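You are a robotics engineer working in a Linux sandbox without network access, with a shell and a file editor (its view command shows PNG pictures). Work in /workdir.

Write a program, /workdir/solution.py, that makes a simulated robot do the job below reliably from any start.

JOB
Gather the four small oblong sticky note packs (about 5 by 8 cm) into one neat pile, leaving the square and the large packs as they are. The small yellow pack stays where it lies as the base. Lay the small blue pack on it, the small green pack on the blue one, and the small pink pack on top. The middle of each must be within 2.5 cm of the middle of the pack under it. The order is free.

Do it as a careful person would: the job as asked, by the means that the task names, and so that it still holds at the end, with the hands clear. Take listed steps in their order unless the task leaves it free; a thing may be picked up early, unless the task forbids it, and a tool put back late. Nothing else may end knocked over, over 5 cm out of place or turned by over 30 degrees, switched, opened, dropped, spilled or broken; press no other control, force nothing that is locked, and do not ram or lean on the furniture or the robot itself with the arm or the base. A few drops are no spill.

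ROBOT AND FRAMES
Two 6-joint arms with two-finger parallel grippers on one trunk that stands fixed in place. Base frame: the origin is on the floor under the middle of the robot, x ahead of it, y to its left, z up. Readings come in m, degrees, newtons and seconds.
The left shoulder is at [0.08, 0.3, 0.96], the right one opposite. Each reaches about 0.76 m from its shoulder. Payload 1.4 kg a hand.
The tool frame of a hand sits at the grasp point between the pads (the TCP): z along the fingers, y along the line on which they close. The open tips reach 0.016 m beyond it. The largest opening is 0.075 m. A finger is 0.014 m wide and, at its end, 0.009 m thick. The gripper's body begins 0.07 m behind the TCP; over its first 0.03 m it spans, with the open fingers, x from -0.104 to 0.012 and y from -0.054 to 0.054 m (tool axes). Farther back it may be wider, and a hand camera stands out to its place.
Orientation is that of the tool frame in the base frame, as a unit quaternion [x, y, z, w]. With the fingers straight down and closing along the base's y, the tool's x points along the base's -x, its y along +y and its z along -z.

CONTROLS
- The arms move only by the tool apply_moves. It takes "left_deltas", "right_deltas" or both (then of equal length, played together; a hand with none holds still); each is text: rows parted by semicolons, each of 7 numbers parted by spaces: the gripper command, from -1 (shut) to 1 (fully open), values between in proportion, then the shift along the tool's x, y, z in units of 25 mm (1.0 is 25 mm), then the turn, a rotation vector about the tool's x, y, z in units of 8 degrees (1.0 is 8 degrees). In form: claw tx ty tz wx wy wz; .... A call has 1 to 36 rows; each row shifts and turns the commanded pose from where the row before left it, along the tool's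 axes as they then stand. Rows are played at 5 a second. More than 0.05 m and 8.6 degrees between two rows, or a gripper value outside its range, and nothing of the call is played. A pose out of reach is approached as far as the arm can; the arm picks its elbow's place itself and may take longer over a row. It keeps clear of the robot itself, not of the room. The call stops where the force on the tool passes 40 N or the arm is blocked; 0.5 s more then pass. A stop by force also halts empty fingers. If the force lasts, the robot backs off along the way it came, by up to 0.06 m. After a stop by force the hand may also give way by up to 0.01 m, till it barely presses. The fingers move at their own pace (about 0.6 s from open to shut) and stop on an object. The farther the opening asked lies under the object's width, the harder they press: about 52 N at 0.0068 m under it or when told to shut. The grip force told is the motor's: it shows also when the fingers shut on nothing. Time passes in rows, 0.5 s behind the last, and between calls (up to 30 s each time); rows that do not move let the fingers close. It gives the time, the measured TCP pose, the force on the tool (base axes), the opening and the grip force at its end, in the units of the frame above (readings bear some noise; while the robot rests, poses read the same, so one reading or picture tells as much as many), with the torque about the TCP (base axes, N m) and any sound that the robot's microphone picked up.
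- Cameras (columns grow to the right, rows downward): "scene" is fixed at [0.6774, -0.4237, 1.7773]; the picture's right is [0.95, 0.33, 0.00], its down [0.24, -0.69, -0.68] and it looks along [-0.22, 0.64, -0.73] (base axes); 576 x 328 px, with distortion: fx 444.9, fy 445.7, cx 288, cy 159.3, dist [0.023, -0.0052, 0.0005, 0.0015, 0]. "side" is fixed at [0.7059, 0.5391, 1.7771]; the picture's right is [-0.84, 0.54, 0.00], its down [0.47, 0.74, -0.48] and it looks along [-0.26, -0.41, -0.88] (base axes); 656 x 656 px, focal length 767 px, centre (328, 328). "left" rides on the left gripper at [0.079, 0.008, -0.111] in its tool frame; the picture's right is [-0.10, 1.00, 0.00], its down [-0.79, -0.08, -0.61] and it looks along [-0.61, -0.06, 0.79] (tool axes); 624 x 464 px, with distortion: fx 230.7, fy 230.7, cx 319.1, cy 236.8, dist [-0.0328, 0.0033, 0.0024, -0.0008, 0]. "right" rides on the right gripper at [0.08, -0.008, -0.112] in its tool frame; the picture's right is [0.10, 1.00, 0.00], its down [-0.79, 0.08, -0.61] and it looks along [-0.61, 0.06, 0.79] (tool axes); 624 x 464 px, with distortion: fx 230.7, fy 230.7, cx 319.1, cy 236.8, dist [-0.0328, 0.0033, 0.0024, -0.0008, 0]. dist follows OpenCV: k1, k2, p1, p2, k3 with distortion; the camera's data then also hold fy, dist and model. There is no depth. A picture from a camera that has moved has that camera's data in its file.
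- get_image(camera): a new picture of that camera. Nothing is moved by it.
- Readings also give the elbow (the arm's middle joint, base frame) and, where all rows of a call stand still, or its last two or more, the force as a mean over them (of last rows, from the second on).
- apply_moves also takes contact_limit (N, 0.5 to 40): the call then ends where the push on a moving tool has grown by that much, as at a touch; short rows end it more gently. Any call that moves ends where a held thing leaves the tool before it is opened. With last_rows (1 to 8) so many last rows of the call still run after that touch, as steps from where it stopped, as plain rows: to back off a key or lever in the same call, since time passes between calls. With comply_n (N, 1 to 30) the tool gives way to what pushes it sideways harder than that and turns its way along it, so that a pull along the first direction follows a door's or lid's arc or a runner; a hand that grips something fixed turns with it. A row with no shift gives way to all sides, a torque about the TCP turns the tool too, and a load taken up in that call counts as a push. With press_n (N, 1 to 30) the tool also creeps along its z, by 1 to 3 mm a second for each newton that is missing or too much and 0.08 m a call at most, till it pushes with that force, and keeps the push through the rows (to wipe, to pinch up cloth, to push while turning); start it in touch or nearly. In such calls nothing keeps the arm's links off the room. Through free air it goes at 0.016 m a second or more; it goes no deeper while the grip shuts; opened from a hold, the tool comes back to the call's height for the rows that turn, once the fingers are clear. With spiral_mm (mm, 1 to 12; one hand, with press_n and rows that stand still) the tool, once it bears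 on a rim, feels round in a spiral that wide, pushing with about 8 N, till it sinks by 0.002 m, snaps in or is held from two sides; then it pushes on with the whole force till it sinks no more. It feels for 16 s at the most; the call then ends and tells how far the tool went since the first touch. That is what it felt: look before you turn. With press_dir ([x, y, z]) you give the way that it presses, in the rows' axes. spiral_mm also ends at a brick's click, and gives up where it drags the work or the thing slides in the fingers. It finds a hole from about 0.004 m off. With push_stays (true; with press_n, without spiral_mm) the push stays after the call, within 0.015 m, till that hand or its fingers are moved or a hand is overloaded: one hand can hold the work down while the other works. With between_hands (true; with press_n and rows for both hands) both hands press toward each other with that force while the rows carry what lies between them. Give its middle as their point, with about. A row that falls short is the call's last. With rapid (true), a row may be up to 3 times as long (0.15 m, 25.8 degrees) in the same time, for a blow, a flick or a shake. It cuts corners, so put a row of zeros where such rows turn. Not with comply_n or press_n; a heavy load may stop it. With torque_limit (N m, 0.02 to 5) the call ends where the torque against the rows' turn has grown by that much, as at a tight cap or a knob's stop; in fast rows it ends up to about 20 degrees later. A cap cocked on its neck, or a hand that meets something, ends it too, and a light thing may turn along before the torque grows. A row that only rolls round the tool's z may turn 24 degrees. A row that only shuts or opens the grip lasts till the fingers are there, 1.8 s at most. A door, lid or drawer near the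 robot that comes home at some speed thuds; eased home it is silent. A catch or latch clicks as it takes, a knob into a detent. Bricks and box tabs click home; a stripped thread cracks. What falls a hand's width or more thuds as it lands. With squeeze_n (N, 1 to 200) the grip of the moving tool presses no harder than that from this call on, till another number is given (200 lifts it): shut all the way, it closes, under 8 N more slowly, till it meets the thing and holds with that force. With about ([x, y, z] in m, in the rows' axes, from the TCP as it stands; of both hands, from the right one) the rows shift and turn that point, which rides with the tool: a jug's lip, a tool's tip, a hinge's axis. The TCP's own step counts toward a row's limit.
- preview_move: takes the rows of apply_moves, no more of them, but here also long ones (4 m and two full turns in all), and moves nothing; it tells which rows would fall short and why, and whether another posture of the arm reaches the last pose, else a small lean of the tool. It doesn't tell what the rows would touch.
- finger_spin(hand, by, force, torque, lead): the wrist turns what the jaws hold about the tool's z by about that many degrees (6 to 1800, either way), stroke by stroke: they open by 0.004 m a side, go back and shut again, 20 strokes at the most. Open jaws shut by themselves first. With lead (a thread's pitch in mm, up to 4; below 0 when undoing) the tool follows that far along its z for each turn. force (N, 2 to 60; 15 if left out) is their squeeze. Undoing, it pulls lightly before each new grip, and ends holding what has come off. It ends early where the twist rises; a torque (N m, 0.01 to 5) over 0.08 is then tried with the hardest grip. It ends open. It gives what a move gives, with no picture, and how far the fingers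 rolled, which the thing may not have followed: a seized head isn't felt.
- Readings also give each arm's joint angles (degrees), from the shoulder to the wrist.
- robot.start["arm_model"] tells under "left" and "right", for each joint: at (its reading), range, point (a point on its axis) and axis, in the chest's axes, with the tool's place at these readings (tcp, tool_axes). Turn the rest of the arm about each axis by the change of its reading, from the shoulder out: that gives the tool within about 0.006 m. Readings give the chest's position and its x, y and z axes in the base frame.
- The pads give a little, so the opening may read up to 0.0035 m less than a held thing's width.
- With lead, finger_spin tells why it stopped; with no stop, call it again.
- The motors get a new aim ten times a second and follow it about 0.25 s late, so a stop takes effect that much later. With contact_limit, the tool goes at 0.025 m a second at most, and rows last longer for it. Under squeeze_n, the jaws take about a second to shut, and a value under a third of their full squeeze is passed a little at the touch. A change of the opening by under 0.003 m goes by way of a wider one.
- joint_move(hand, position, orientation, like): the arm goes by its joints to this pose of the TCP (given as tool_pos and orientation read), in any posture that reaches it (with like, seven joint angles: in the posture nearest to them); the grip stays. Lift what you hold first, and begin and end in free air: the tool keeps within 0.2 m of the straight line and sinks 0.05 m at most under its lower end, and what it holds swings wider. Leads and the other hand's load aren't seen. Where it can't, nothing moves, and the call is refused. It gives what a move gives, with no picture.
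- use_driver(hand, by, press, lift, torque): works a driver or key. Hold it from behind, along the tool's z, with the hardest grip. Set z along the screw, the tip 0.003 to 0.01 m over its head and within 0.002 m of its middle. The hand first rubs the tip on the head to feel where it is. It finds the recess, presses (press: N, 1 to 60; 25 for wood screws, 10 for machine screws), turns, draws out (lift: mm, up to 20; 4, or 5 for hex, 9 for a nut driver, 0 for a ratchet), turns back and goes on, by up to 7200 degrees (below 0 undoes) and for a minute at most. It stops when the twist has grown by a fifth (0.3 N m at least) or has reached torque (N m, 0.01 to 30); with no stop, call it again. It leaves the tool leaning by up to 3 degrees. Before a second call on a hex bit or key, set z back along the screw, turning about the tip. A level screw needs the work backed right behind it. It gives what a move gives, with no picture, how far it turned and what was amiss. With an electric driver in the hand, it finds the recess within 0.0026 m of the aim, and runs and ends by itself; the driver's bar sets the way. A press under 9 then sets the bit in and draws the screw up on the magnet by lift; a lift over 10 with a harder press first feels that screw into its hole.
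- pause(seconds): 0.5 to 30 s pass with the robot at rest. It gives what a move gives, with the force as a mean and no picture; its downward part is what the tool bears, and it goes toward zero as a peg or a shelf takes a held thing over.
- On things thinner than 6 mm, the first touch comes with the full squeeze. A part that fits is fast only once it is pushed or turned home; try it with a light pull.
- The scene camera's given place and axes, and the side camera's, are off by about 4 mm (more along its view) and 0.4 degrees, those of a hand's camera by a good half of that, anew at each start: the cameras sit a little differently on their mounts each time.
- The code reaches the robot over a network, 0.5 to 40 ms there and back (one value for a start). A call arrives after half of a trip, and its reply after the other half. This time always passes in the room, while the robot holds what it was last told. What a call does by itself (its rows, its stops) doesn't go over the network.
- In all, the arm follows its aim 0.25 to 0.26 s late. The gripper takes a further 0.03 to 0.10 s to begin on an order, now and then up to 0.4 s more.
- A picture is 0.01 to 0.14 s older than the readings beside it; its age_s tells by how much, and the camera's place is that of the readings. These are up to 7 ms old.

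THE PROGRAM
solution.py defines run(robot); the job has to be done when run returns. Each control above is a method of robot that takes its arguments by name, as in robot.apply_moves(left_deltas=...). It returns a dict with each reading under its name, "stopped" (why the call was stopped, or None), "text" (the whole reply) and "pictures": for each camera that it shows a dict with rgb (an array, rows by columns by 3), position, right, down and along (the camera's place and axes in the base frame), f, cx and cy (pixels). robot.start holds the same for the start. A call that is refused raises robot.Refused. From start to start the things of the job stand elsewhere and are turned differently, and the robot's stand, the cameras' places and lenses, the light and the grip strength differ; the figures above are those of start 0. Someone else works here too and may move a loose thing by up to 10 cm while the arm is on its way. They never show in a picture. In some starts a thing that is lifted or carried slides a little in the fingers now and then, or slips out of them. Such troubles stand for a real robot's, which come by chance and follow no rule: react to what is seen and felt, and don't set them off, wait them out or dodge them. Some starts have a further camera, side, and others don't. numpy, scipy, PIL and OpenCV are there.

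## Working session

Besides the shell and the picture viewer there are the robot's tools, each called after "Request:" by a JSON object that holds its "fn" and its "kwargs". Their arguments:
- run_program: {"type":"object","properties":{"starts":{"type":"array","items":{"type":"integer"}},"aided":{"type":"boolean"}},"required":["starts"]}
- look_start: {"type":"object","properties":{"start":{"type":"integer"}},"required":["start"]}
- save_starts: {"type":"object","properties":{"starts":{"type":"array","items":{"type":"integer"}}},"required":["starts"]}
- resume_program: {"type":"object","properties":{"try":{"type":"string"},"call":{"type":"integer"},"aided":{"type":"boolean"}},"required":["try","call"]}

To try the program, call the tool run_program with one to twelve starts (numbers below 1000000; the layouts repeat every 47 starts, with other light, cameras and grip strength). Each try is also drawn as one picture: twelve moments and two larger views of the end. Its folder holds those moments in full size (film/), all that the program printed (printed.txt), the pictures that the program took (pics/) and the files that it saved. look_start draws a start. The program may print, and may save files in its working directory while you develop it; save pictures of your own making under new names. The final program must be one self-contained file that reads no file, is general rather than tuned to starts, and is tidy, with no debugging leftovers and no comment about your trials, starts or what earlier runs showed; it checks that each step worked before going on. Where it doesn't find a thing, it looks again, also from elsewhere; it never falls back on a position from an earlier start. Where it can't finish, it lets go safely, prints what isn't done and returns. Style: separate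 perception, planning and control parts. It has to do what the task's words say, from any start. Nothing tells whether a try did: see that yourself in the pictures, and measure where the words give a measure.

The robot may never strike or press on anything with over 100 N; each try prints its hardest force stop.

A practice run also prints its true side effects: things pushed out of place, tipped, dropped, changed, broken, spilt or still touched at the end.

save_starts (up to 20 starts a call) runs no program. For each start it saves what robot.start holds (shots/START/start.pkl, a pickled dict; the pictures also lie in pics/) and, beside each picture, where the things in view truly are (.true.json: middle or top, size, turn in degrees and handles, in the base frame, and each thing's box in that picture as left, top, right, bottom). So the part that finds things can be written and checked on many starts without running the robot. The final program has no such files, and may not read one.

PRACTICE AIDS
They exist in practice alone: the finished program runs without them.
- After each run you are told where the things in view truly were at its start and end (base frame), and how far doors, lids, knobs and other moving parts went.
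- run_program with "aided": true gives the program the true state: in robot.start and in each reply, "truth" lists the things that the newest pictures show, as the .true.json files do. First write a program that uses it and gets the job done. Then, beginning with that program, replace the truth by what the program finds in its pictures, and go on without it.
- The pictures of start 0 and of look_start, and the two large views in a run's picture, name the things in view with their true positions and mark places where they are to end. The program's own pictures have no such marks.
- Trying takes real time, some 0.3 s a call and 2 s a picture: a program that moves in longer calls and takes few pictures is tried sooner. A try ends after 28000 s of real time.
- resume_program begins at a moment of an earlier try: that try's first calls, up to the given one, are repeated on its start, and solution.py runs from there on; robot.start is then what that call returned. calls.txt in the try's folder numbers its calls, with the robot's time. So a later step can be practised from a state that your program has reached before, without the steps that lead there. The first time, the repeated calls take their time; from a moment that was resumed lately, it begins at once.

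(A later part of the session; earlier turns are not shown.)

```bash
cd /workdir; cat src/h_job.py; cat tail.py build.sh rl.py; cat sm.py
```

```text
# ---------------------------------------------------------------------------
# Control: the job
# ---------------------------------------------------------------------------

NEAT = 0.015         # a pack farther than this from the middle of the one under it is laid anew
ENOUGH = 0.022       # what will do once that has been tried
ROUNDS = 60
DROP = 0.003         # a pack is let go this far above its place


class Job:
    """Looks, does the next thing that the pile needs, and looks again."""

    def __init__(self, robot):
        self.robot = robot
        self.arm = self.eyes = None
        self.random = np.random.default_rng(0)
        self.misses = dict.fromkeys(COLOURS, 0)
        self.layings = dict.fromkeys(COLOURS, 0)

    @property
    def shelf(self):
        return self.eyes.shelf

    def work(self):
        self.survey()
        for _ in range(ROUNDS):
            if self.eyes.lost:
                self.seek()
            elif self.undone():
                self.add(self.undone()[0])
            else:
                self.inspect(self.shelf.packs[BASE])
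                if not self.undone() and LAYERS[-1] in self.eyes.seen:
                    return
        raise Unfinished("too many tries")

    def undone(self):
        """The layers, from the bottom up, that aren't known to lie as they should."""
        packs = self.shelf.packs if self.eyes and self.shelf else {}
        for index, (lower, upper) in enumerate(zip(COLOURS, LAYERS)):
            if lower not in packs or upper not in packs:
                return LAYERS[index:]
            apart = packs[upper].foot - packs[lower].foot
            if (np.hypot(*apart[:2]) > (NEAT if self.layings[upper] < 3 else ENOUGH)
                    or abs(apart[2] - THICK) > THICK / 2 or packs[upper].lean > 0.1):
                return LAYERS[index:]
        return ()

    def add(self, colour):
        """One step toward laying a pack on the pile; what lies in the way goes first."""
        under = COLOURS[COLOURS.index(colour) - 1]
        packs = self.shelf.packs
        later = [packs[name] for name in COLOURS[COLOURS.index(colour) + 1:]]
        in_the_way = lying_on(packs[colour], later) + lying_on(packs[under], later)
        if in_the_way:
            box = max(in_the_way, key=lambda box: box.top)
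            goal = self.beside(box)
        else:
            box, goal = packs[colour], self.on_top_of(under)
        grasp = plan_grasp(self.arm, self.shelf, box, *goal(), self.misses[box.colour] % 4)
        if grasp is None:
            self.push(box)
        elif self.pick(box, *grasp):
            self.place(goal)

    def on_top_of(self, colour):
        """A goal: it tells, from the map as it then is, the place and yaw for a pack."""
        def goal():
            under = self.shelf.packs[colour]
            inward = self.shelf.packs[BASE].foot - under.foot
            return under.foot + np.clip(inward / 2, -0.005, 0.005) * [1, 1, 0] + THICK * UP, under.yaw
        return goal

    def beside(self, box):
        spot = free_spot(self.arm, self.shelf, box)
        return lambda: (spot, self.arm.reach.bearing(spot))

    # Looking around

    def survey(self):
        """Find the packs roughly, choose the arm, and map the shelf with its hand's camera."""
        arms = [Arm(self.robot, side) for side in ("left", "right")]
        level = arms[0].reach.origin[2]
        for views in self.glimpses(arms, level):
            height = shelf_height(views, level)
            packs, large = sort_out(views, height) if height else ({}, [])
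            if len(packs) < 2:
                continue
            places = np.array([box.foot for box in packs.values()])
            self.arm = min(arms, key=lambda arm: arm.reach.distance(places).max())
            self.eyes = Eyes(self.robot, self.arm)
            self.arm.rise(min(height + 0.04, level + 0.025))
            for spread in (1, 2):
                shots = []
                for stance in lookouts(self.arm, places, height + 0.11, spread):
                    self.arm.move(stance)
                    shots.append((self.eyes.hand_view(), self.arm.pose, self.arm.gap))
                self.eyes.chart(shots, height, list(packs.values()) + large)
                if self.shelf and len(self.shelf.packs) == len(COLOURS):
                    return
        raise Unfinished("not all four small packs were found")

    def glimpses(self, arms, level):
        """Ever new views to search: from the fixed cameras, then from each raised hand."""
        pictures = self.robot.start["pictures"]
        fixed = [name for name in ("scene", "side") if name in pictures]
        yield [View(pictures[name]) for name in fixed]
        yield [View(self.robot.get_image(camera=name)["pictures"][name]) for name in fixed]
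        for arm in arms:
            arm.rise(level + 0.025)
            inward = -np.sign(arm.reach.origin[1]) * np.radians(12)
            arm.move(Stance(arm.reach.place(inward, 0.38, level + 0.12), inward, np.radians(29)))
            yield [Eyes(self.robot, arm).hand_view()]

    def lookouts(self, spread=1):
        places = [box.foot for box in self.shelf.besides(None) + list(self.eyes.lost.values())]
        return lookouts(self.arm, np.array(places), self.shelf.height + 0.12, spread)

    def look_out(self, stance):
        """Go up to a stance with a view; the fingers open unless they hold a pack."""
        self.arm.rise(self.safe_height())
        if not self.eyes.holding():
            self.arm.opening = OPEN
        self.arm.move(self.arm.within_reach(stance, 0.012))

    def seek(self):
        """Look for lost packs from above, from one place after another."""
        for stance in self.lookouts() + self.lookouts(2):
            self.look_out(stance)
            self.eyes.look()
            if not self.eyes.lost:
                return
        raise Unfinished("can't find the small pack of colour " + ", ".join(self.eyes.lost))

    def inspect(self, box, moved=None):
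        """Stand back from a pack and look at it."""
        bearing = self.arm.reach.bearing(box.foot)
        stance = Stance(box.foot - 0.045 * direction(bearing), bearing, np.radians(35))
        self.look_out(stance.at_height(self.safe_height() + 0.02))
        self.eyes.look(moved)

    # Moving about

    def safe_height(self):
        """A height of the fingertips at which they, and what they hold, pass over everything."""
        top = max([self.shelf.height + 2 * THICK] + [box.top for box in self.shelf.besides(None)])
        if self.eyes.held is not None:
            top += max(self.arm.stance.tip[2] - self.eyes.carried.points(CORNERS)[:, 2].min(), 0)
        return top + 0.024

    def travel(self, stance):
        loaded = self.eyes.holding()
        self.arm.rise(self.safe_height())
        if self.eyes.holding() == loaded:
            self.arm.move(stance.at_height(self.safe_height()))

    def approach(self, box, stance, opening):
        """Come to above a stance at a pack. Returns it as corrected, or None if it's off."""
        arm, eyes = self.arm, self.eyes
        arm.rise(self.safe_height())
        arm.opening = opening
        self.travel(stance)
        planned = copy.copy(box)
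        for attempt in range(3):
            eyes.look()
            if box.colour not in eyes.seen:
                eyes.lose(box.colour)
            if eyes.lost or not alike(planned, self.shelf.packs[box.colour], 0.012):
                return None
            corrected = stance.following(planned, self.shelf.packs[box.colour])
            hover = arm.within_reach(corrected.at_height(box.top + 0.018))
            if attempt and np.hypot(*(arm.stance.tip - hover.tip)[:2]) < 0.007:
                break
            arm.move(hover, step=0.01)
        return corrected

    # Handling packs

    def push(self, box):
        """Nudge a pack along the shelf, with shut fingers, to where it can be grasped."""
        plan = plan_push(self.arm, self.shelf, box, self.random)
        if plan is None:
            raise Unfinished(f"the small {box.colour} pack can't be grasped or pushed")
        start, end, after = plan
        planned = copy.copy(box)
        start = self.approach(box, start, 0.0)
        if start is None:
            return
        if self.arm.lower(start) < 0.004:
            self.arm.sweep(start, end.following(planned, self.shelf.packs[box.colour]))
            self.shelf.packs[box.colour] = after
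        self.arm.rise(self.safe_height())
        self.eyes.look(box.colour)

    def pick(self, box, stance, opening):
        """Take a pack between the fingers; returns whether they hold it."""
        stance = self.approach(box, stance, opening)
        if stance is None:
            return False
        if self.arm.lower(stance) < 0.004:
            self.arm.set_opening(0.0)
            if abs(self.arm.gap - WRAPPED[1]) < 0.007:
                self.eyes.held = held_as(self.shelf.packs.pop(box.colour), self.arm.stance)
                return True
            self.arm.set_opening(opening)
        self.misses[box.colour] += 1
        self.inspect(box, box.colour)
        return False

    def place(self, goal):
        """Carry the held pack to a goal and lay it down there."""
        arm, eyes, colour = self.arm, self.eyes, self.eyes.held.colour
        heading = None
        for attempt in range(6):
            if eyes.lost:
                self.seek()
            if not eyes.holding():
                return
            foot, yaw = goal()
            stance, _ = plan_place(arm, eyes.held, foot, yaw if heading is None else heading)
            hover = arm.within_reach(stance.at_height(self.safe_height()))
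            off = np.hypot(*(arm.stance.tip - hover.tip)[:2])
            if heading is not None and off < 0.012 + 0.002 * attempt:
                break
            heading = stance.heading
            self.travel(stance)
            if not eyes.holding():
                return self.inspect(eyes.lost[colour])
            eyes.look()
        else:
            raise Unfinished(f"the small {colour} pack can't be brought to its place")
        arm.lower(stance.raised(DROP))
        if not eyes.holding():
            return self.inspect(eyes.lost[colour])
        self.inspect(self.let_go(foot[2]), colour)
        self.layings[colour] += 1

    def let_go(self, height):
        """Open the fingers; returns the pack as it should now lie."""
        laid = self.eyes.carried.flat_at(height)
        self.arm.set_opening(OPEN)
        self.shelf.packs[laid.colour], self.eyes.held = laid, None
        return laid

    def leave(self):
        """Set down whatever is held, and take the hand away from the packs."""
        if self.eyes is None or self.shelf is None:
            return
        if self.eyes.holding():
            spot, yaw = self.beside(self.eyes.carried)()
            stance, _ = plan_place(self.arm, self.eyes.held, spot, yaw)
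            self.travel(stance)
            self.arm.lower(stance)
            self.let_go(spot[2])
        self.look_out(self.lookouts()[0])


def run(robot):
    job = Job(robot)
    try:
        job.work()
        print("The four small packs are piled: yellow, blue, green, pink.")
    except (Unfinished, robot.Refused) as trouble:
        print(f"Not finished ({trouble}). Not on the pile: {', '.join(job.undone()) or 'none'}.")
    finally:
        job.leave()


# ---- development hooks ----
import sys,types,pickle,time,functools
_m=sys.modules['dev']=types.ModuleType('dev')
for _k,_c in list(globals().items()):
    if isinstance(_c,type) and _c.__module__==__name__: _c.__module__='dev';setattr(_m,_k,_c)
VERBOSE=True;NOSIDE=False
DBG=open('dbg.txt','w');G={}
np.set_printoptions(suppress=True,precision=1,linewidth=200)
def say(*a): print(*a,file=DBG,flush=True)
def _h():
    j=G.get('job');return j.shelf.height if j and j.eyes and j.eyes.shelf else 0.92
def fb(b): return '%s[%.0f %.0f %.0f y%.0f l%.0f]'%(b.colour[0],*(b.foot[:2]*1000),(b.foot[2]-_h())*1000,np.degrees(fold(b.yaw)),np.degrees(b.lean))
def fs(s): return '(%.0f %.0f %.1f h%.0f t%.0f)'%(*(s.tip[:2]*1000),(s.tip[2]-_h())*1000,np.degrees(s.heading),np.degrees(s.tilt))
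def ft(r): return ' '.join('%s[%.0f %.0f %.0f y%.0f l%.0f]'%({(.079,.054):'b',(.079,.061):'y',(.084,.054):'g',(.079,.059):'p'}.get(tuple(t['size'][:2]),'?'),t['centre'][0]*1000,t['centre'][1]*1000,t['centre'][2]*1000-925,np.degrees(fold(np.radians(t['yaw']))),t['tilt']) for t in r.get('truth',[]) if t['name'].startswith('small st'))
def fm(x): return fb(x) if isinstance(x,Box) else fs(x) if isinstance(x,Stance) else '%.4f'%x if isinstance(x,float) else '('+' '.join(map(fm,x))+')' if isinstance(x,tuple) else x if isinstance(x,str) else str(x) if x is None or isinstance(x,(bool,np.bool_)) else '.'
def wrap(owner,name,f):
    old=owner[name] if isinstance(owner,dict) else getattr(owner,name)
    new=functools.wraps(old)(lambda *a,**k:f(old,*a,**k))
    owner.__setitem__(name,new) if isinstance(owner,dict) else setattr(owner,name,new)
def plain(old,*a,**k):
    t=time.time();r=old(*a,**k);say('  ',old.__name__,'->',fm(r),'%.1fs'%(time.time()-t));return r
for n in ('plan_grasp','plan_push'): wrap(globals(),n,plain)
def jobstep(old,self,*a,**k):
    G['job']=self;say('==',old.__name__,*map(fm,a));return old(self,*a,**k)
for n in ('survey','seek','inspect','push','pick','place','leave'): wrap(Job,n,jobstep)
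def armstep(old,self,*a,**k):
    r=old(self,*a,**k);say('    ',old.__name__,*map(fm,a),'at',fs(self.stance),'gap %.1f'%(self.gap*1000),'sl %.0f'%(self.slack(self.stance)*1000),'t%.0f'%self.reading['time_s']);return r
for n in ('lower','sweep','set_opening'): wrap(Arm,n,armstep)
def play(old,self,rows):
    r=old(self,rows)
    if VERBOSE: say('        .',len(rows),fs(self.stance),'aim-read',(self.aim.place-self.read_pose.place)*1000,'F',np.array(self.reading[self.side+'_force']))
    if self.reading['stopped']: say('    STOPPED',self.reading['stopped'],fs(self.stance),self.gap,self.reading[self.side+'_force'])
    for l in self.reading['text'].split('\n'):
        if 'out of reach' in l: say('    SHORT',l[l.find(': ')+2:],self.reading[self.side+'_joint angles'])
        if 'sound' in l or 'thud' in l: say('    SOUND',l)
    return r
wrap(Arm,'_play',play)
def settle(old,self):
    if G.pop('skip',0): return
    p,t=self.read_pose.place,self.reading['time_s'];old(self)
    if VERBOSE: say('        ~ %.1fs'%(self.reading['time_s']-t),(self.read_pose.place-p)*1000)
wrap(Arm,'settle',settle)
class Spy:
    def __init__(self,r): self.r=r;self.start=r.start;self.Refused=r.Refused;self.pic=None
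    def apply_moves(self,**k): return self.r.apply_moves(**k)
    def pause(self,**k): return self.r.pause(**k)
    def get_image(self,**k):
        self.pic=self.r.get_image(**k);watch(self.pic);return self.pic
def watch(r):
    now=[((t['name'],tuple(t['size'])),np.array(t['centre'])) for t in r.get('truth',[]) if 'sticky' in t['name'] and not t['name'].startswith('small st')]
    old=G.setdefault('all',[])
    for k,c in now:
        if not any(k==k2 and np.linalg.norm(c-c2)<0.006 for k2,c2 in old):
            for k2,c2 in old:
                if k==k2 and np.linalg.norm(c-c2)<0.11 and not any(k==k3 and np.linalg.norm(c3-c2)<0.006 for k3,c3 in now): say('    BIGMOVED',k,c2*1000,c*1000)
            old.append((k,c))
def snap(e):
    a=copy.copy(e.arm);a.robot=None;c=copy.copy(e);c.robot=None;c.arm=a;sh=e.shelf
    if sh is not None: c.shelf=copy.copy(sh);c.shelf.nearness=c.shelf.taken=c.shelf.clearance=c.shelf.brink=None
    return pickle.dumps(c)
def look(old,self,*a):
    t=time.time();self.arm.settle();s=snap(self);G['skip']=1;old(self,*a);n=G['n']=G.get('n',0)+1
    pickle.dump((s,a,self.robot.pic),open('look%02d.pkl'%n,'wb'))
    say('    look',n,*a,'at',fs(self.arm.stance),'off',self.arm.offset*1000,np.degrees(Rotation.from_matrix(self.arm.twist).as_rotvec()),' '.join(fb(b)+('' if c in self.seen else '?') for c,b in self.shelf.packs.items()),'LOST '+str(list(self.lost)) if self.lost else '','held '+fb(self.held.at(self.arm.pose.then(self.held.pose))) if self.held is not None else '','%.1fs'%(time.time()-t))
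    if 'truth' in self.robot.pic: say('       true',ft(self.robot.pic))
wrap(Eyes,'look',look)
def chart(old,self,shots,*a):
    n=G['c']=G.get('c',0)+1
    light=[]
    for v,p,g in shots:
        v=copy.copy(v);v.tint=v.strength=None;v.rgb=v.rgb.astype(np.float16);light.append((v,p,g))
    pickle.dump((snap(self),light,a),open('chart%d.pkl'%n,'wb'));t=time.time();old(self,shots,*a)
    say('    chart',fm(a[0]),'mount',self.mount*1000,self.shelf and (fm(self.shelf.height),' '.join(map(fb,self.shelf.packs.values()))),'%.1fs'%(time.time()-t))
    if self.shelf: pickle.dump(self.shelf,open('shelf.pkl','wb'))
wrap(Eyes,'chart',chart)
_run=run
def run(robot):
    say('start',ft(robot.start),list(robot.start['pictures']))
    watch(robot.start)
    if NOSIDE: robot.start['pictures'].pop('side',None)
    _run(Spy(robot))
#!/bin/bash
cd /workdir; cat src/*.py > solution.py; [ "$1" = final ] || cat tail.py >> solution.py; python -m py_compile solution.py
# replay looks: rl.py RUN n n n ... ; -b shows the state before the look
from dev import *
ims=[];run=sys.argv[1];before='-b' in sys.argv
for n in [a for a in sys.argv[2:] if a[0]!='-']:
    if ':' in n: run,n=n.split(':')
    e,a,pic=load_look(run,int(n));t=time.time()
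    if not before: e.look(*a)
    print(run,n,state(e),'%.1fs'%(time.time()-t));print('    true',ft(pic))
    im=shown(e)[330:850,220:1020].copy();cv2.putText(im,f'{run} {n}',(5,510),0,0.6,(0,255,255),1);ims.append(im)
while len(ims)%2: ims.append(ims[0]*0)
cv2.imwrite('m.png',np.vstack([np.hstack(ims[k:k+2]) for k in range(0,len(ims),2)]))
# summary of runs with a prefix: sm.py 014
import sys,glob,re,numpy as np
P=r'([bygp])\[(-?\d+) (-?\d+) (-?\d+) y(-?\d+) l(\d+)\]'
for d in sorted(sum((glob.glob(f'/workdir/runs/{a}_*') for a in sys.argv[1:]),[]),key=lambda d:int(d.split('start')[1])):
    L=open(d+'/dbg.txt').read().split('\n');seq='';T={};T0=None;cur=None
    for l in L:
        m=re.match(r'== (\w+) ?(\w?)',l)
        if m:
            seq+=' '+{'survey':'S','seek':'SEEK','inspect':'i','push':'PUSH','pick':'k','place':'pl','leave':'L'}.get(m[1],m[1])+(m[2] if m[1] in('pick','push') else '')
            if m[1] in('pick','push'): nxt=m[2]
        if l.startswith(('     set_opening','     sweep')): cur=nxt
        if l.startswith('    chart'): seq+='c'
        if 'STOPPED' in l: seq+=' SLIP' if 'left the tool' in l else ' STOP'
        if 'SHORT' in l: seq+=' SHORT'
        if 'BIGMOVED' in l: seq+=' BIG'
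        if 'LOST' in l: seq+='?'
        if l.startswith(('start','       true')):
            N={m[0]:np.array(m[1:],float) for m in re.findall(P,l)}
            for c,v in N.items():
                if c in T and c!=cur and np.hypot(*(v-T[c])[:2])>5: seq+=' <%s%.0f>'%(c,np.hypot(*(v-T[c])[:2]))
            T.update(N);T0=T0 or dict(T)
    lag=[float(re.search(r'aim-read \[(.*?)\]',l)[1].split()[2]) for l in L if 'aim-read' in l]
    res=' '.join('%.0f/%.0f'%(np.hypot(*(T[b]-T[a])[:2]),(T[b]-T[a])[2]) for a,b in ('yb','bg','gp'))+' y%.0f'%np.hypot(*(T['y']-T0['y'])[:2]) if len(T)==4 and 'y' in T0 else ''
    print(d.split('/')[-1],'S' if 'side' in L[0] else '-','lag %.0f..%.0f'%(min(lag,default=0),max(lag,default=0)),'|',res,'|',seq)
```

```bash
cd /workdir; cat dev.py; grep -v '^        [.~]' runs/029_start31/dbg.txt | head -40; grep -v '^        [.~]' runs/029_start44/dbg.txt | head -50
```

```text
import glob,pickle,json,sys,time
sys.path.insert(0,'/workdir')
exec(''.join(open(f).read() for f in sorted(glob.glob('/workdir/src/*.py'))))
Arm.settle=lambda self:None
NAMES={(0.079,0.054):'blue',(0.079,0.061):'yellow',(0.084,0.054):'green',(0.079,0.059):'pink'}
def smalls(things): return {NAMES[tuple(t['size'][:2])]:t for t in things if t['name'].startswith('small sticky') and tuple(t['size'][:2]) in NAMES}
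def truth(i): return smalls(json.load(open(f'/workdir/shots/{i}/pics/000_scene.true.json'))['things'])
def start(i): return pickle.load(open(f'/workdir/shots/{i}/start.pkl','rb'))
def draw(view,boxes,s=2,labels=None,gamma=0.8):
    im=cv2.resize((np.clip(view.rgb,0,1)**gamma*255).astype(np.uint8)[...,::-1],None,fx=s,fy=s,interpolation=cv2.INTER_CUBIC).copy()
    fr=cv2.resize(view.free,None,fx=s,fy=s,interpolation=cv2.INTER_NEAREST)
    cv2.drawContours(im,cv2.findContours(fr,cv2.RETR_LIST,cv2.CHAIN_APPROX_NONE)[0],-1,(255,128,0),1)
    for k,b in enumerate(boxes):
        if ((b.points(CORNERS)-view.place)@view.axes[:,2]).min()<0.01: continue
        px=(view.project(b.points(CORNERS))+0.5)*s-0.5
        cv2.polylines(im,[np.int32(cv2.convexHull(px.astype(np.float32))*8)],True,(0,0,255),1,cv2.LINE_AA,3)
        if labels: cv2.putText(im,labels[k],tuple(int(v) for v in px.mean(0)-[20,0]),0,0.4,(255,0,255),1)
    return im
def log(run): return pickle.load(open(f'/workdir/runs/{run}/log.pkl','rb'))
def looks(run):
    L=log(run);side=L[0]['side'];out=[]
    for a,b in zip(L,L[1:]):
        if b['tag']=='pic' and side in b['pictures']:
            out.append((np.array(a[side+'_tool_pos']),Rotation.from_quat(a[side+'_orientation']).as_matrix(),a[side+'_finger_gap'],b['pictures'][side],a))
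    return L[0],side,out
np.set_printoptions(suppress=True,precision=1,linewidth=200)
def fb(b,h=0.92): return '%s[%.0f %.0f %.0f y%.0f l%.0f]'%(b.colour[0],*(b.foot[:2]*1000),(b.foot[2]-h)*1000,np.degrees(fold(b.yaw)),np.degrees(b.lean))
def ft(r): return ' '.join('%s[%.0f %.0f %.0f y%.0f l%.0f]'%(c[0],t['centre'][0]*1000,t['centre'][1]*1000,t['centre'][2]*1000-925,np.degrees(fold(np.radians(t['yaw']))),t['tilt']) for c,t in smalls(r.get('truth',[])).items())
class Fake:
    def __init__(self,pic): self.pic=pic
    def get_image(self,**k): return self.pic
def load_look(run,n):
    d=f'/workdir/runs/{run}';s,a,pic=pickle.load(open(f'{d}/look{n:02d}.pkl','rb'));e=pickle.loads(s);sh=pickle.load(open(f'{d}/shelf.pkl','rb'))
    tk=np.max(list(sh.taken.values()),axis=0);e.shelf.taken,e.shelf.clearance,e.shelf.brink=sh.taken,sh._distance(tk)-sh._distance(1-tk),sh.brink;e.shelf.nearness={c:np.clip(1-sh._distance(g)/sh.BLUR,0,1) for c,g in sh.taken.items()};e.robot=Fake(pic);return e,a,pic
def state(e):
    h=e.shelf.height;s=e.arm.stance
    return 'tip %s '%((s.tip-UP*h)*1000).round()+' '.join(fb(b,h)+('' if c in e.seen else '?') for c,b in e.shelf.packs.items())+(' LOST %s'%list(e.lost) if e.lost else '')+(' held '+fb(e.held.at(e.arm.pose.then(e.held.pose)),h) if e.held is not None else '')
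def shown(e,s=2):
    v=e.hand_view();B=list(e.shelf.packs.values())+([e.held.at(e.arm.pose.then(e.held.pose))] if e.held is not None else [])
    return draw(v,B,s)[::-1,::-1]
start b[476 198 0 y-3 l0] y[592 332 0 y-82 l0] g[510 98 0 y-39 l0] p[484 324 0 y67 l0] ['scene', 'right', 'left', 'side']
== survey
    chart 0.9318 mount [ 0.3 -3.3  0. ] ('0.9257', 'y[597 342 0 y-82 l0] b[477 207 0 y-3 l0] g[512 106 0 y-38 l0] p[482 333 0 y67 l0]') 30.2s
   plan_grasp -> ((477 207 1.5 h-5 t44) 0.0750) 0.2s
== pick b[477 207 0 y-3 l0] (477 207 1.5 h-5 t44) 0.0750
    look 1 at (473 205 61.4 h-5 t44) off [-4.   2.7 15.7] [-1.2 -4.5  0.4] y[597 342 0 y-82 l0] b[476 206 0 y-3 l0] g[513 105 0 y-38 l0] p[482 334 0 y67 l0]   8.0s
       true b[476 198 0 y-3 l0] y[592 332 0 y-82 l0] g[510 98 0 y-39 l0] p[484 324 0 y67 l0]
    look 2 at (476 207 38.2 h-5 t44) off [-3.9  3.3 16.2] [-1.2 -4.3  0.4] y[597 342 0 y-82 l0] b[476 207 0 y-3 l0] g[513 105 0 y-39 l0] p[482 334 0 y67 l0]   6.6s
       true b[476 198 0 y-3 l0] y[592 332 0 y-82 l0] g[510 98 0 y-39 l0] p[484 324 0 y67 l0]
     lower (476 207 1.5 h-5 t44) at (476 207 0.2 h-5 t45) gap 75.0 sl 118 t39
     set_opening 0.0000 at (476 208 -0.9 h-5 t44) gap 52.5 sl 118 t40
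== place .
    STOPPED stopped in row 9 (left hand): the held thing left the tool; the commanded pose is now the measured one (549 290 46.7 h-31 t44) 0.0 [4.7, 0.9, 1.4]
== inspect b[549 290 48 y-31 l0]
    look 3 None at (506 298 60.8 h-1 t35) off [-1.5  9.9 13.3] [-0.6 -4.2  0.3] y[597 342 0 y-82 l0] g[513 104 0 y-39 l0] p[482 334 0 y67 l0] b[552 290 0 y-39 l0]   8.9s
       true b[543 279 5 y-29 l11] y[592 333 0 y-82 l0] g[510 98 0 y-39 l0] p[484 324 0 y67 l0]
   plan_grasp -> ((539 300 1.5 h-23 t44) 0.0750) 0.1s
== pick b[552 290 0 y-39 l0] (539 300 1.5 h-23 t44) 0.0750
    look 4 at (537 297 60.8 h-22 t45) off [-3.2  8.3 15. ] [-0.  -4.1  0.3] y[597 342 0 y-82 l0] g[513 104 0 y-39 l0] p[482 334 0 y67 l0] b[552 290 0 y-39 l0]?   4.9s
       true b[543 279 5 y-29 l11] y[592 333 0 y-82 l0] g[510 98 0 y-39 l0] p[484 324 0 y67 l0]
== seek
    look 5 at (411 240 116.2 h-10 t29) off [ 0.7  7.4 10.8] [-1.  -4.4  0.3] y[597 342 0 y-82 l0] g[513 105 0 y-39 l0] p[482 334 0 y67 l0] b[552 290 0 y-37 l0]   5.9s
       true b[543 279 5 y-29 l11] y[592 333 0 y-82 l0] g[510 98 0 y-39 l0] p[484 324 0 y67 l0]
   plan_grasp -> ((540 300 1.5 h-21 t44) 0.0750) 0.1s
== pick b[552 290 0 y-37 l0] (540 300 1.5 h-21 t44) 0.0750
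    look 6 at (533 298 57.6 h-20 t43) off [-3.1  8.  14.7] [ 0.  -4.2  0.3] y[597 342 0 y-81 l0] g[513 104 0 y-39 l0] p[482 334 0 y67 l0] b[552 290 0 y-37 l0]?   6.2s
       true b[543 279 5 y-29 l11] y[592 333 0 y-82 l0] g[510 98 0 y-39 l0] p[484 324 0 y67 l0]
== seek
    look 7 at (410 242 116.5 h-9 t29) off [ 0.7  7.2 10.2] [-1.  -4.5  0.3] y[597 342 0 y-81 l0] g[512 106 0 y-39 l0] p[482 333 0 y67 l0] LOST ['blue']  4.1s
       true b[543 279 5 y-29 l11] y[592 333 0 y-82 l0] g[510 98 0 y-39 l0] p[484 324 0 y67 l0]
    look 8 at (428 303 126.2 h-9 t30) off [0.4 8.2 9.8] [-0.2 -4.5  0.1] y[597 342 0 y-81 l0] g[512 105 0 y-39 l0] p[482 334 0 y67 l0] b[551 287 0 y-34 l0]   5.7s
       true b[543 279 5 y-29 l11] y[592 333 0 y-82 l0] g[510 98 0 y-39 l0] p[484 324 0 y67 l0]
   plan_grasp -> ((538 296 1.5 h-22 t44) 0.0750) 0.1s
== pick b[551 287 0 y-34 l0] (538 296 1.5 h-22 t44) 0.0750
    look 9 at (531 293 61.0 h-21 t44) off [-3.3  7.8 14.8] [ 0.1 -4.1  0.3] y[597 342 0 y-81 l0] g[512 105 0 y-39 l0] p[482 334 0 y67 l0] b[551 287 0 y-34 l0]?   6.6s
       true b[543 279 5 y-29 l11] y[592 333 0 y-82 l0] g[510 98 0 y-39 l0] p[484 324 0 y67 l0]
== seek
    look 10 at (409 243 117.1 h-9 t29) off [ 0.4  7.1 10.2] [-0.9 -4.5  0.3] y[597 342 0 y-81 l0] g[513 106 0 y-39 l0] p[482 333 0 y67 l0] b[553 289 0 y-36 l0]   6.2s
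       true b[543 279 5 y-29 l11] y[592 333 0 y-82 l0] g[510 98 0 y-39 l0] p[484 324 0 y67 l0]
   plan_grasp -> ((540 299 1.5 h-20 t44) 0.0750) 0.1s
start b[642 183 0 y83 l0] y[692 332 0 y-82 l0] g[587 36 0 y83 l0] p[589 330 0 y38 l0] ['scene', 'right', 'left', 'side']
== survey
    chart 0.9241 mount [ 1.5 -3.  -1.5] ('0.9237', 'y[686 332 -0 y-82 l0] b[634 183 -0 y83 l0] g[578 43 -0 y83 l0] p[577 331 -0 y38 l0]') 30.7s
   plan_grasp -> None 0.3s
== push b[634 183 -0 y83 l0]
   plan_push -> ((680 190 1.5 h-10 t49) (618 212 0.0 h-10 t49) b[587 190 0 y-65 l0]) 4.2s
    look 1 at (675 183 50.5 h-10 t50) off [ -8.2  -0.4 -10.3] [ 1.7  2.5 -1. ] y[699 319 10 y-1 l14] b[634 184 -0 y83 l0] g[578 42 -0 y83 l0] p[577 331 -0 y38 l0]?   9.8s
       true b[642 183 0 y83 l0] y[692 332 0 y-82 l0] g[587 36 0 y83 l0] p[589 330 0 y38 l0]
    look 2 at (679 188 41.7 h-10 t49) off [-8.4 -0.6 -9.8] [ 1.7  2.6 -0.8] y[699 319 10 y-1 l14] b[634 183 -0 y82 l0] g[578 42 -0 y83 l0]? p[577 331 -0 y38 l0]?   4.6s
       true b[642 183 0 y83 l0] y[692 332 0 y-82 l0] g[587 36 0 y83 l0] p[589 330 0 y38 l0]
     lower (681 189 1.5 h-11 t49) at (681 189 0.7 h-11 t49) gap 0.0 sl 19 t43
     sweep (681 189 1.5 h-11 t49) (619 213 0.0 h-11 t49) at (625 211 2.7 h-11 t50) gap 0.0 sl 78 t51
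    look 3 blue at (625 211 49.7 h-11 t49) off [ -8.3   0.1 -10.2] [ 1.7  3.2 -0.8] y[698 319 10 y-2 l14] g[578 40 -0 y83 l0] p[577 332 -0 y38 l0] b[586 194 0 y-87 l0]   5.7s
       true b[595 195 0 y-87 l0] y[692 332 0 y-82 l0] g[587 36 0 y83 l0] p[589 330 0 y38 l0]
   plan_grasp -> ((586 210 1.5 h-69 t48) 0.0750) 0.1s
== pick b[586 194 0 y-87 l0] (586 210 1.5 h-69 t48) 0.0750
    look 4 at (586 206 67.3 h-68 t49) off [-7.6 -4.2 -5.5] [ 1.   3.1 -0.9] y[698 319 10 y-2 l14]? g[578 41 -0 y83 l0] p[577 332 -0 y38 l0]? b[587 194 0 y-86 l0]   5.1s
       true b[595 195 0 y-87 l0] y[692 332 0 y-82 l0] g[587 36 0 y83 l0] p[589 330 0 y38 l0]
    look 5 at (584 210 25.1 h-68 t48) off [-8.1 -3.7 -5.1] [ 1.1  2.9 -1. ] y[698 319 10 y-2 l14] g[578 41 -0 y83 l0] p[577 332 -0 y38 l0]? b[587 193 0 y-86 l0]   3.6s
       true b[595 195 0 y-87 l0] y[692 332 0 y-82 l0] g[587 36 0 y83 l0] p[589 330 0 y38 l0]
     lower (586 209 1.5 h-68 t48) at (586 210 2.3 h-68 t48) gap 75.1 sl 19 t72
     set_opening 0.0000 at (586 209 1.5 h-68 t48) gap 52.3 sl 21 t73
== place .
    look 6 at (675 318 61.3 h-4 t47) off [-13.4  -6.2  -7. ] [ 2.2  4.4 -1.6] y[698 319 10 y-2 l14] g[578 41 -0 y83 l0]? p[577 332 -0 y38 l0]?  held b[696 317 59 y-3 l3] 5.5s
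       true b[713 321 57 y-2 l1] y[692 332 0 y-82 l0] g[587 36 0 y83 l0] p[589 330 0 y38 l0]
     lower (677 319 25.0 h-0 t47) at (676 319 25.5 h-1 t46) gap 52.3 sl 6 t88
     set_opening 0.0750 at (677 320 25.3 h-0 t46) gap 74.9 sl 7 t89
== inspect b[697 319 20 y-0 l0] blue
    look 7 blue at (614 323 68.1 h2 t35) off [-9.7 -0.8 -9.6] [ 1.2  3.9 -0.7] y[698 319 10 y-1 l14] g[578 41 -0 y83 l0]? p[577 333 -0 y38 l0] b[685 311 18 y89 l11]   7.5s
       true b[714 325 10 y1 l0] y[692 332 0 y-82 l0] g[587 36 0 y83 l0] p[589 330 0 y38 l0]
   plan_grasp -> None 0.1s
== push b[685 311 18 y89 l11]
   plan_push -> None 2.6s
== leave
```

```bash
cd /workdir; cat ev.py st.py sv.py; python rl.py 029_start31 2 3 4 5
```

```text
# offline score of looks with a held pack, against the truth
from dev import *
import re,multiprocessing as mp
OFF={'blue':(0,0),'yellow':(0,.004),'green':(.003,0),'pink':(0,.003)}
def cases(prefixes,held):
    out=[]
    for p in prefixes:
        for d in sorted(glob.glob(f'runs/{p}_*')):
            if d[5:] in('015_start17','015_start22','015_start28'): continue
            for l in open(d+'/dbg.txt'):
                m=re.match(r'    look (\d+)',l)
                if m and ('held' in l)==held: out.append((d[5:],int(m[1])))
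    return out
def true_foot(c,t):
    return np.array(t['centre'])-0.005*UP+rotation(UP*np.radians(t['yaw']))@[*OFF[c],0]
def one(case):
    cv2.setNumThreads(1)
    e,a,pic=load_look(*case);e.look(*a);T=smalls(pic.get('truth',[]));h=e.shelf.height
    if e.held is None or e.held.colour not in T: return None
    c=e.held.colour;under=COLOURS[COLOURS.index(c)-1]
    if under not in T or under not in e.shelf.packs: return None
    return np.r_[1000*((e.carried.foot-e.shelf.packs[under].foot)-(true_foot(c,T[c])-true_foot(under,T[under]))),len(e.seen)]
def pile(case):
    cv2.setNumThreads(1)
    e,a,pic=load_look(*case);e.look(*a);T=smalls(pic.get('truth',[]));P=e.shelf.packs;r=[]
    for lo,up in zip(COLOURS,LAYERS):
        if lo in T and up in T and lo in P and up in P and 0.005<T[up]['centre'][2]-T[lo]['centre'][2]<0.015 and np.hypot(*(np.array(T[up]['centre'])-T[lo]['centre'])[:2])<0.04:
            r.append(np.r_[1000*((P[up].foot-P[lo].foot)-(true_foot(up,T[up])-true_foot(lo,T[lo]))),COLOURS.index(up)])
    return r
if __name__=='__main__':
    pre=sys.argv[2:]
    with mp.Pool(2) as pool:
        if 'h' in sys.argv[1]:
            C=cases(pre,True);R=pool.map(one,C);ok=[(c,r) for c,r in zip(C,R) if r is not None];E=np.array([r for _,r in ok])
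            print('held',len(E),'of',len(C),'mean',E[:,:3].mean(0),'rms',np.sqrt((E[:,:3]**2).mean(0)))
            for k in np.argsort(-np.linalg.norm(E[:,:3],axis=1))[:6]: print('  ',ok[k][0],E[k])
        if 'p' in sys.argv[1]:
            C=[c for c in cases(pre,False) if pickle.load(open(f'runs/{c[0]}/look{c[1]:02d}.pkl','rb'))[1]];R=pool.map(pile,C);ok=[(c,x) for c,r in zip(C,R) for x in r];E=np.array([r for _,r in ok])
            for k in (1,2,3): print('pile',k,(E[:,3]==k).sum(),'mean',E[E[:,3]==k,:2].mean(0),'rms',np.sqrt((E[E[:,3]==k,:2]**2).mean(0)))
            for k in np.argsort(-np.linalg.norm(E[:,:2],axis=1))[:8]: print('  ',ok[k][0],E[k])
# stress test of the localisation: st.py c|m PREFIX...   c: wrong belief of the hand, m: a pack was moved
from dev import *
import os,re,multiprocessing as mp
def cases(prefixes):
    return [(d[5:],int(m[1])) for p in prefixes for d in sorted(glob.glob(f'runs/{p}_*')) for l in open(d+'/dbg.txt') for m in [re.match(r'    look (\d+)',l)] if m]
def disturb(e,case,kind):
    rng=np.random.default_rng(case[1]+100*int(case[0].split('start')[1]))
    if kind=='c':
        e.arm.offset=e.arm.offset+rng.normal(size=3)*0.009;e.arm.twist=rotation(rng.normal(size=3)*np.radians(2.0))@e.arm.twist
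        return 'cam'
    P=e.shelf.packs;free=[c for c in P if not lying_on(P[c],list(P.values())) and c in e.ref_seen and c not in e.a]
    if not free: return None
    c=min(free,key=lambda c:np.linalg.norm(P[c].foot-e.arm.stance.tip)) if rng.random()<0.7 else free[rng.integers(len(free))]
    for k in range(200):
        b=P[c].at(Pose(P[c].foot+rng.uniform(0.015,0.1)*direction(rng.uniform(0,7)),rotation(UP*rng.normal()*0.3)@P[c].axes))
        if P[c].foot[2]>e.shelf.height+0.005 or (e.shelf.gap(b.points(RIM),c).min()>0 and e.shelf.astray(b.foot)<0.02): P[c]=b;return c
def ref(case):
    f='/workdir/refs/%s_%d.pkl'%case
    if not os.path.exists(f):
        r,a,pic=load_look(*case);r.look(*a);r.robot=None;r.shelf.nearness=r.shelf.taken=r.shelf.clearance=r.shelf.brink=None;pickle.dump(r,open(f,'wb'))
    return pickle.load(open(f,'rb'))
def one(arg):
    kind,case=arg;cv2.setNumThreads(1)
    r=ref(case)
    e,a,pic=load_look(*case);e.arm.offset,e.arm.twist=(r.arm.offset,r.arm.twist) if kind=='c' else (e.arm.offset,e.arm.twist);e.ref_seen,e.a=r.seen,a
    c=disturb(e,case,kind)
    if c is None: return None
    t=time.time();e.look(*a);t=time.time()-t
    tip=(e.arm.stance.tip-r.arm.stance.tip)*1000
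    rel=[np.linalg.norm((e.shelf.packs[k].foot-r.shelf.packs[k].foot)*1000-tip) for k in e.seen if k in r.shelf.packs]
    return case,c,np.linalg.norm(tip),max(rel,default=0),sorted(set(e.lost)-set(r.lost)),sorted(r.seen-e.seen),t
if __name__=='__main__':
    C=cases(sys.argv[2:])
    with mp.Pool(2) as pool:
        for kind in sys.argv[1]:
            R=[r for r in pool.map(one,[(kind,c) for c in C[::2]]) if r]
            print(kind,len(R),'hand>6mm',sum(r[2]>6 for r in R),'hand>15',sum(r[2]>15 for r in R),'rel>6mm',sum(r[3]>6 for r in R),'lost',sum(bool(r[4]) for r in R),'unseen',sum(bool(r[5]) for r in R),'t %.1f'%np.mean([r[6] for r in R]))
            for r in sorted(R,key=lambda r:-r[2]-3*r[3])[:6]: print('  ',r[0],r[1],'hand %.0f rel %.0f'%r[2:4],r[4],r[5])
            print('   lost/unseen',[(r[0][0][-2:],r[0][1],r[1][0],'L' if r[4] else 'U') for r in R if r[4] or r[5]])
# view stress cases: sv.py kind:RUN:n ...
from st import *
ims=[]
for arg in sys.argv[1:]:
    kind,run,n=arg.split(':');case=(run,int(n))
    r,a,pic=load_look(*case);r.look(*a);e,a,pic=load_look(*case)
    if kind=='c': e.arm.offset,e.arm.twist=r.arm.offset,r.arm.twist
    e.ref_seen,e.a=r.seen,a;c=disturb(e,case,kind);print(arg,a,c,'\n ref',state(r),'\n bef',state(e));ims.append(shown(e)[330:850,220:1020].copy());e.look(*a);print(' aft',state(e));ims.append(shown(e)[330:850,220:1020].copy())
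cv2.imwrite('m.png',np.vstack([np.hstack(ims[k:k+2]) for k in range(0,len(ims),2)]))
029_start31 2 tip [476. 207.  38.] y[597 342 0 y-82 l0] b[476 207 0 y-3 l0] g[513 105 0 y-39 l0] p[482 334 0 y67 l0] 1.0s
    true b[476 198 0 y-3 l0] y[592 332 0 y-82 l0] g[510 98 0 y-39 l0] p[484 324 0 y67 l0]
029_start31 3 tip [506. 298.  61.] y[597 342 0 y-82 l0] g[513 104 0 y-39 l0] p[482 334 0 y67 l0] b[552 290 0 y-39 l0] 2.5s
    true b[543 279 5 y-29 l11] y[592 333 0 y-82 l0] g[510 98 0 y-39 l0] p[484 324 0 y67 l0]
029_start31 4 tip [537. 297.  61.] y[597 342 0 y-82 l0] g[513 104 0 y-39 l0] p[482 334 0 y67 l0] b[552 290 0 y-39 l0]? 3.3s
    true b[543 279 5 y-29 l11] y[592 333 0 y-82 l0] g[510 98 0 y-39 l0] p[484 324 0 y67 l0]
029_start31 5 tip [411. 240. 116.] y[597 342 0 y-82 l0] g[513 105 0 y-39 l0] p[482 334 0 y67 l0] b[552 290 0 y-37 l0] 3.4s
    true b[543 279 5 y-29 l11] y[592 333 0 y-82 l0] g[510 98 0 y-39 l0] p[484 324 0 y67 l0]
```

View /workdir/m.png

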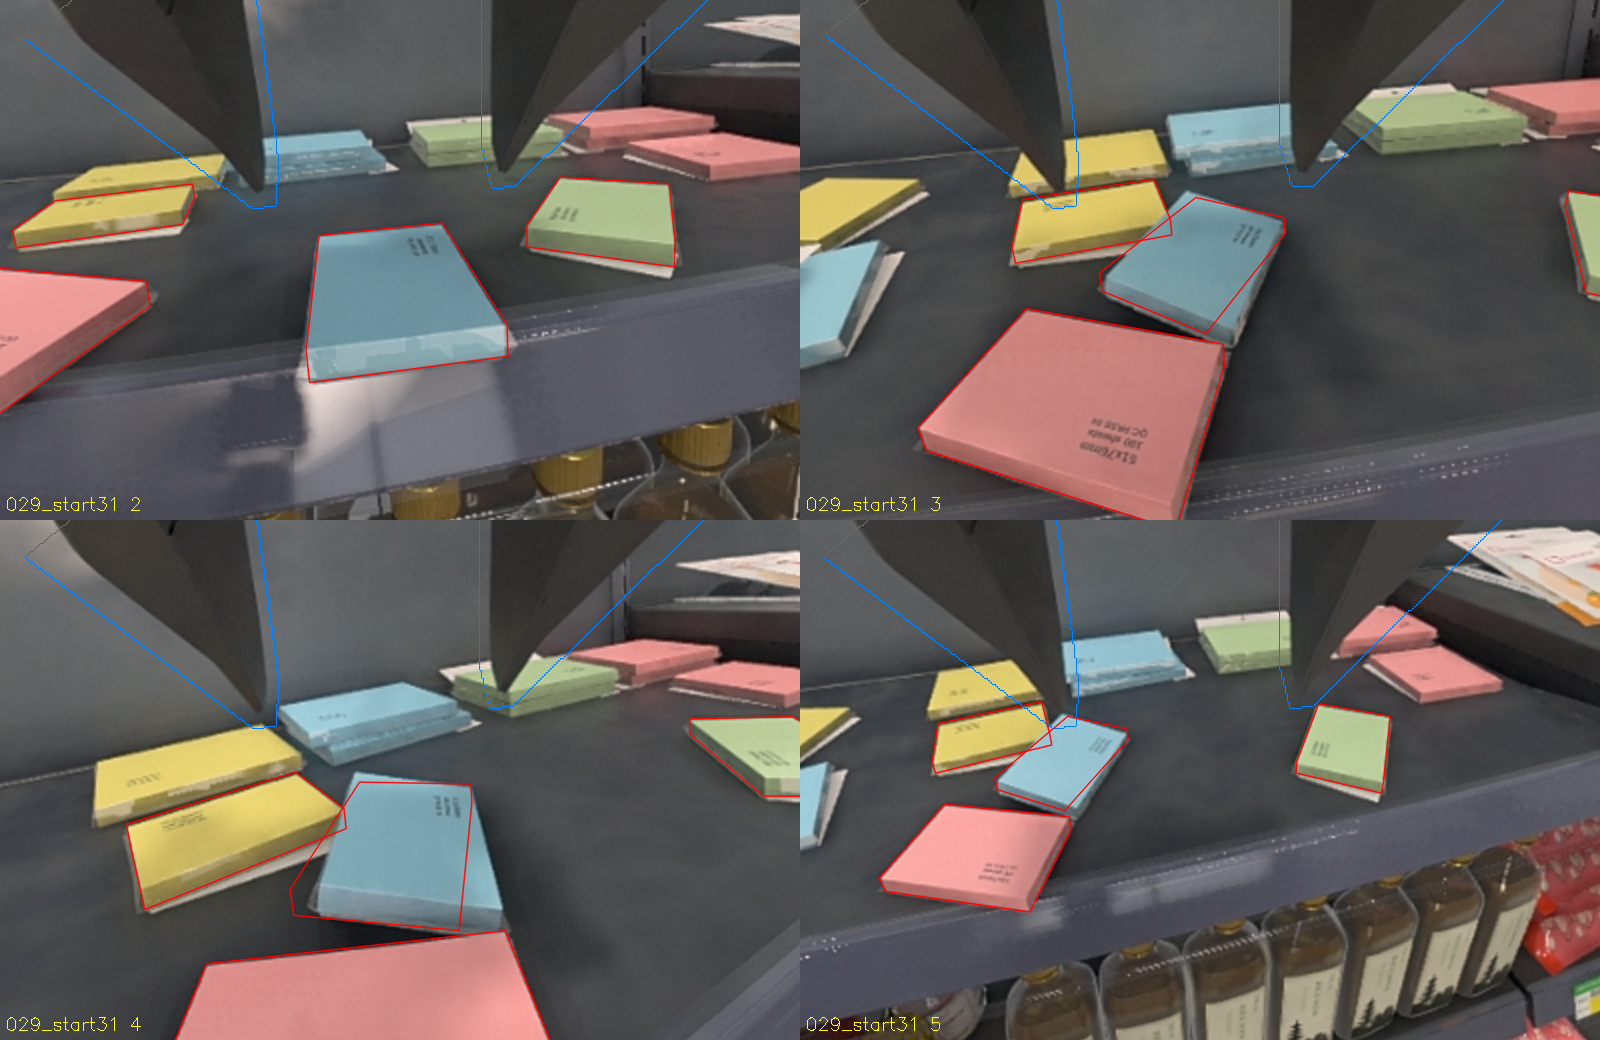

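```bash
cd /workdir; python rl.py -b 029_start44 1 6 >/dev/null; cp m.png m1.png; python rl.py 029_start44 1 6; python -c "
import cv2,numpy as np
cv2.imwrite('m.png',np.vstack([cv2.imread('m1.png'),cv2.imread('m.png')]))"
```

```text
029_start44 1 tip [675. 183.  51.] y[699 319 10 y-1 l14] b[634 184 -0 y83 l0] g[578 42 -0 y83 l0] p[577 331 -0 y38 l0]? 3.2s
    true b[642 183 0 y83 l0] y[692 332 0 y-82 l0] g[587 36 0 y83 l0] p[589 330 0 y38 l0]
029_start44 6 tip [675. 318.  61.] y[698 319 10 y-2 l14] g[578 41 -0 y83 l0]? p[577 332 -0 y38 l0]? held b[696 317 59 y-3 l3] 1.4s
    true b[713 321 57 y-2 l1] y[692 332 0 y-82 l0] g[587 36 0 y83 l0] p[589 330 0 y38 l0]Traceback (most recent call last):
  File "/workdir/rl.py", line 6, in <module>
    e,a,pic=load_look(run,int(n));t=time.time()
                          ~~~^^^
ValueError: invalid literal for int() with base 10: '029_start44'
```

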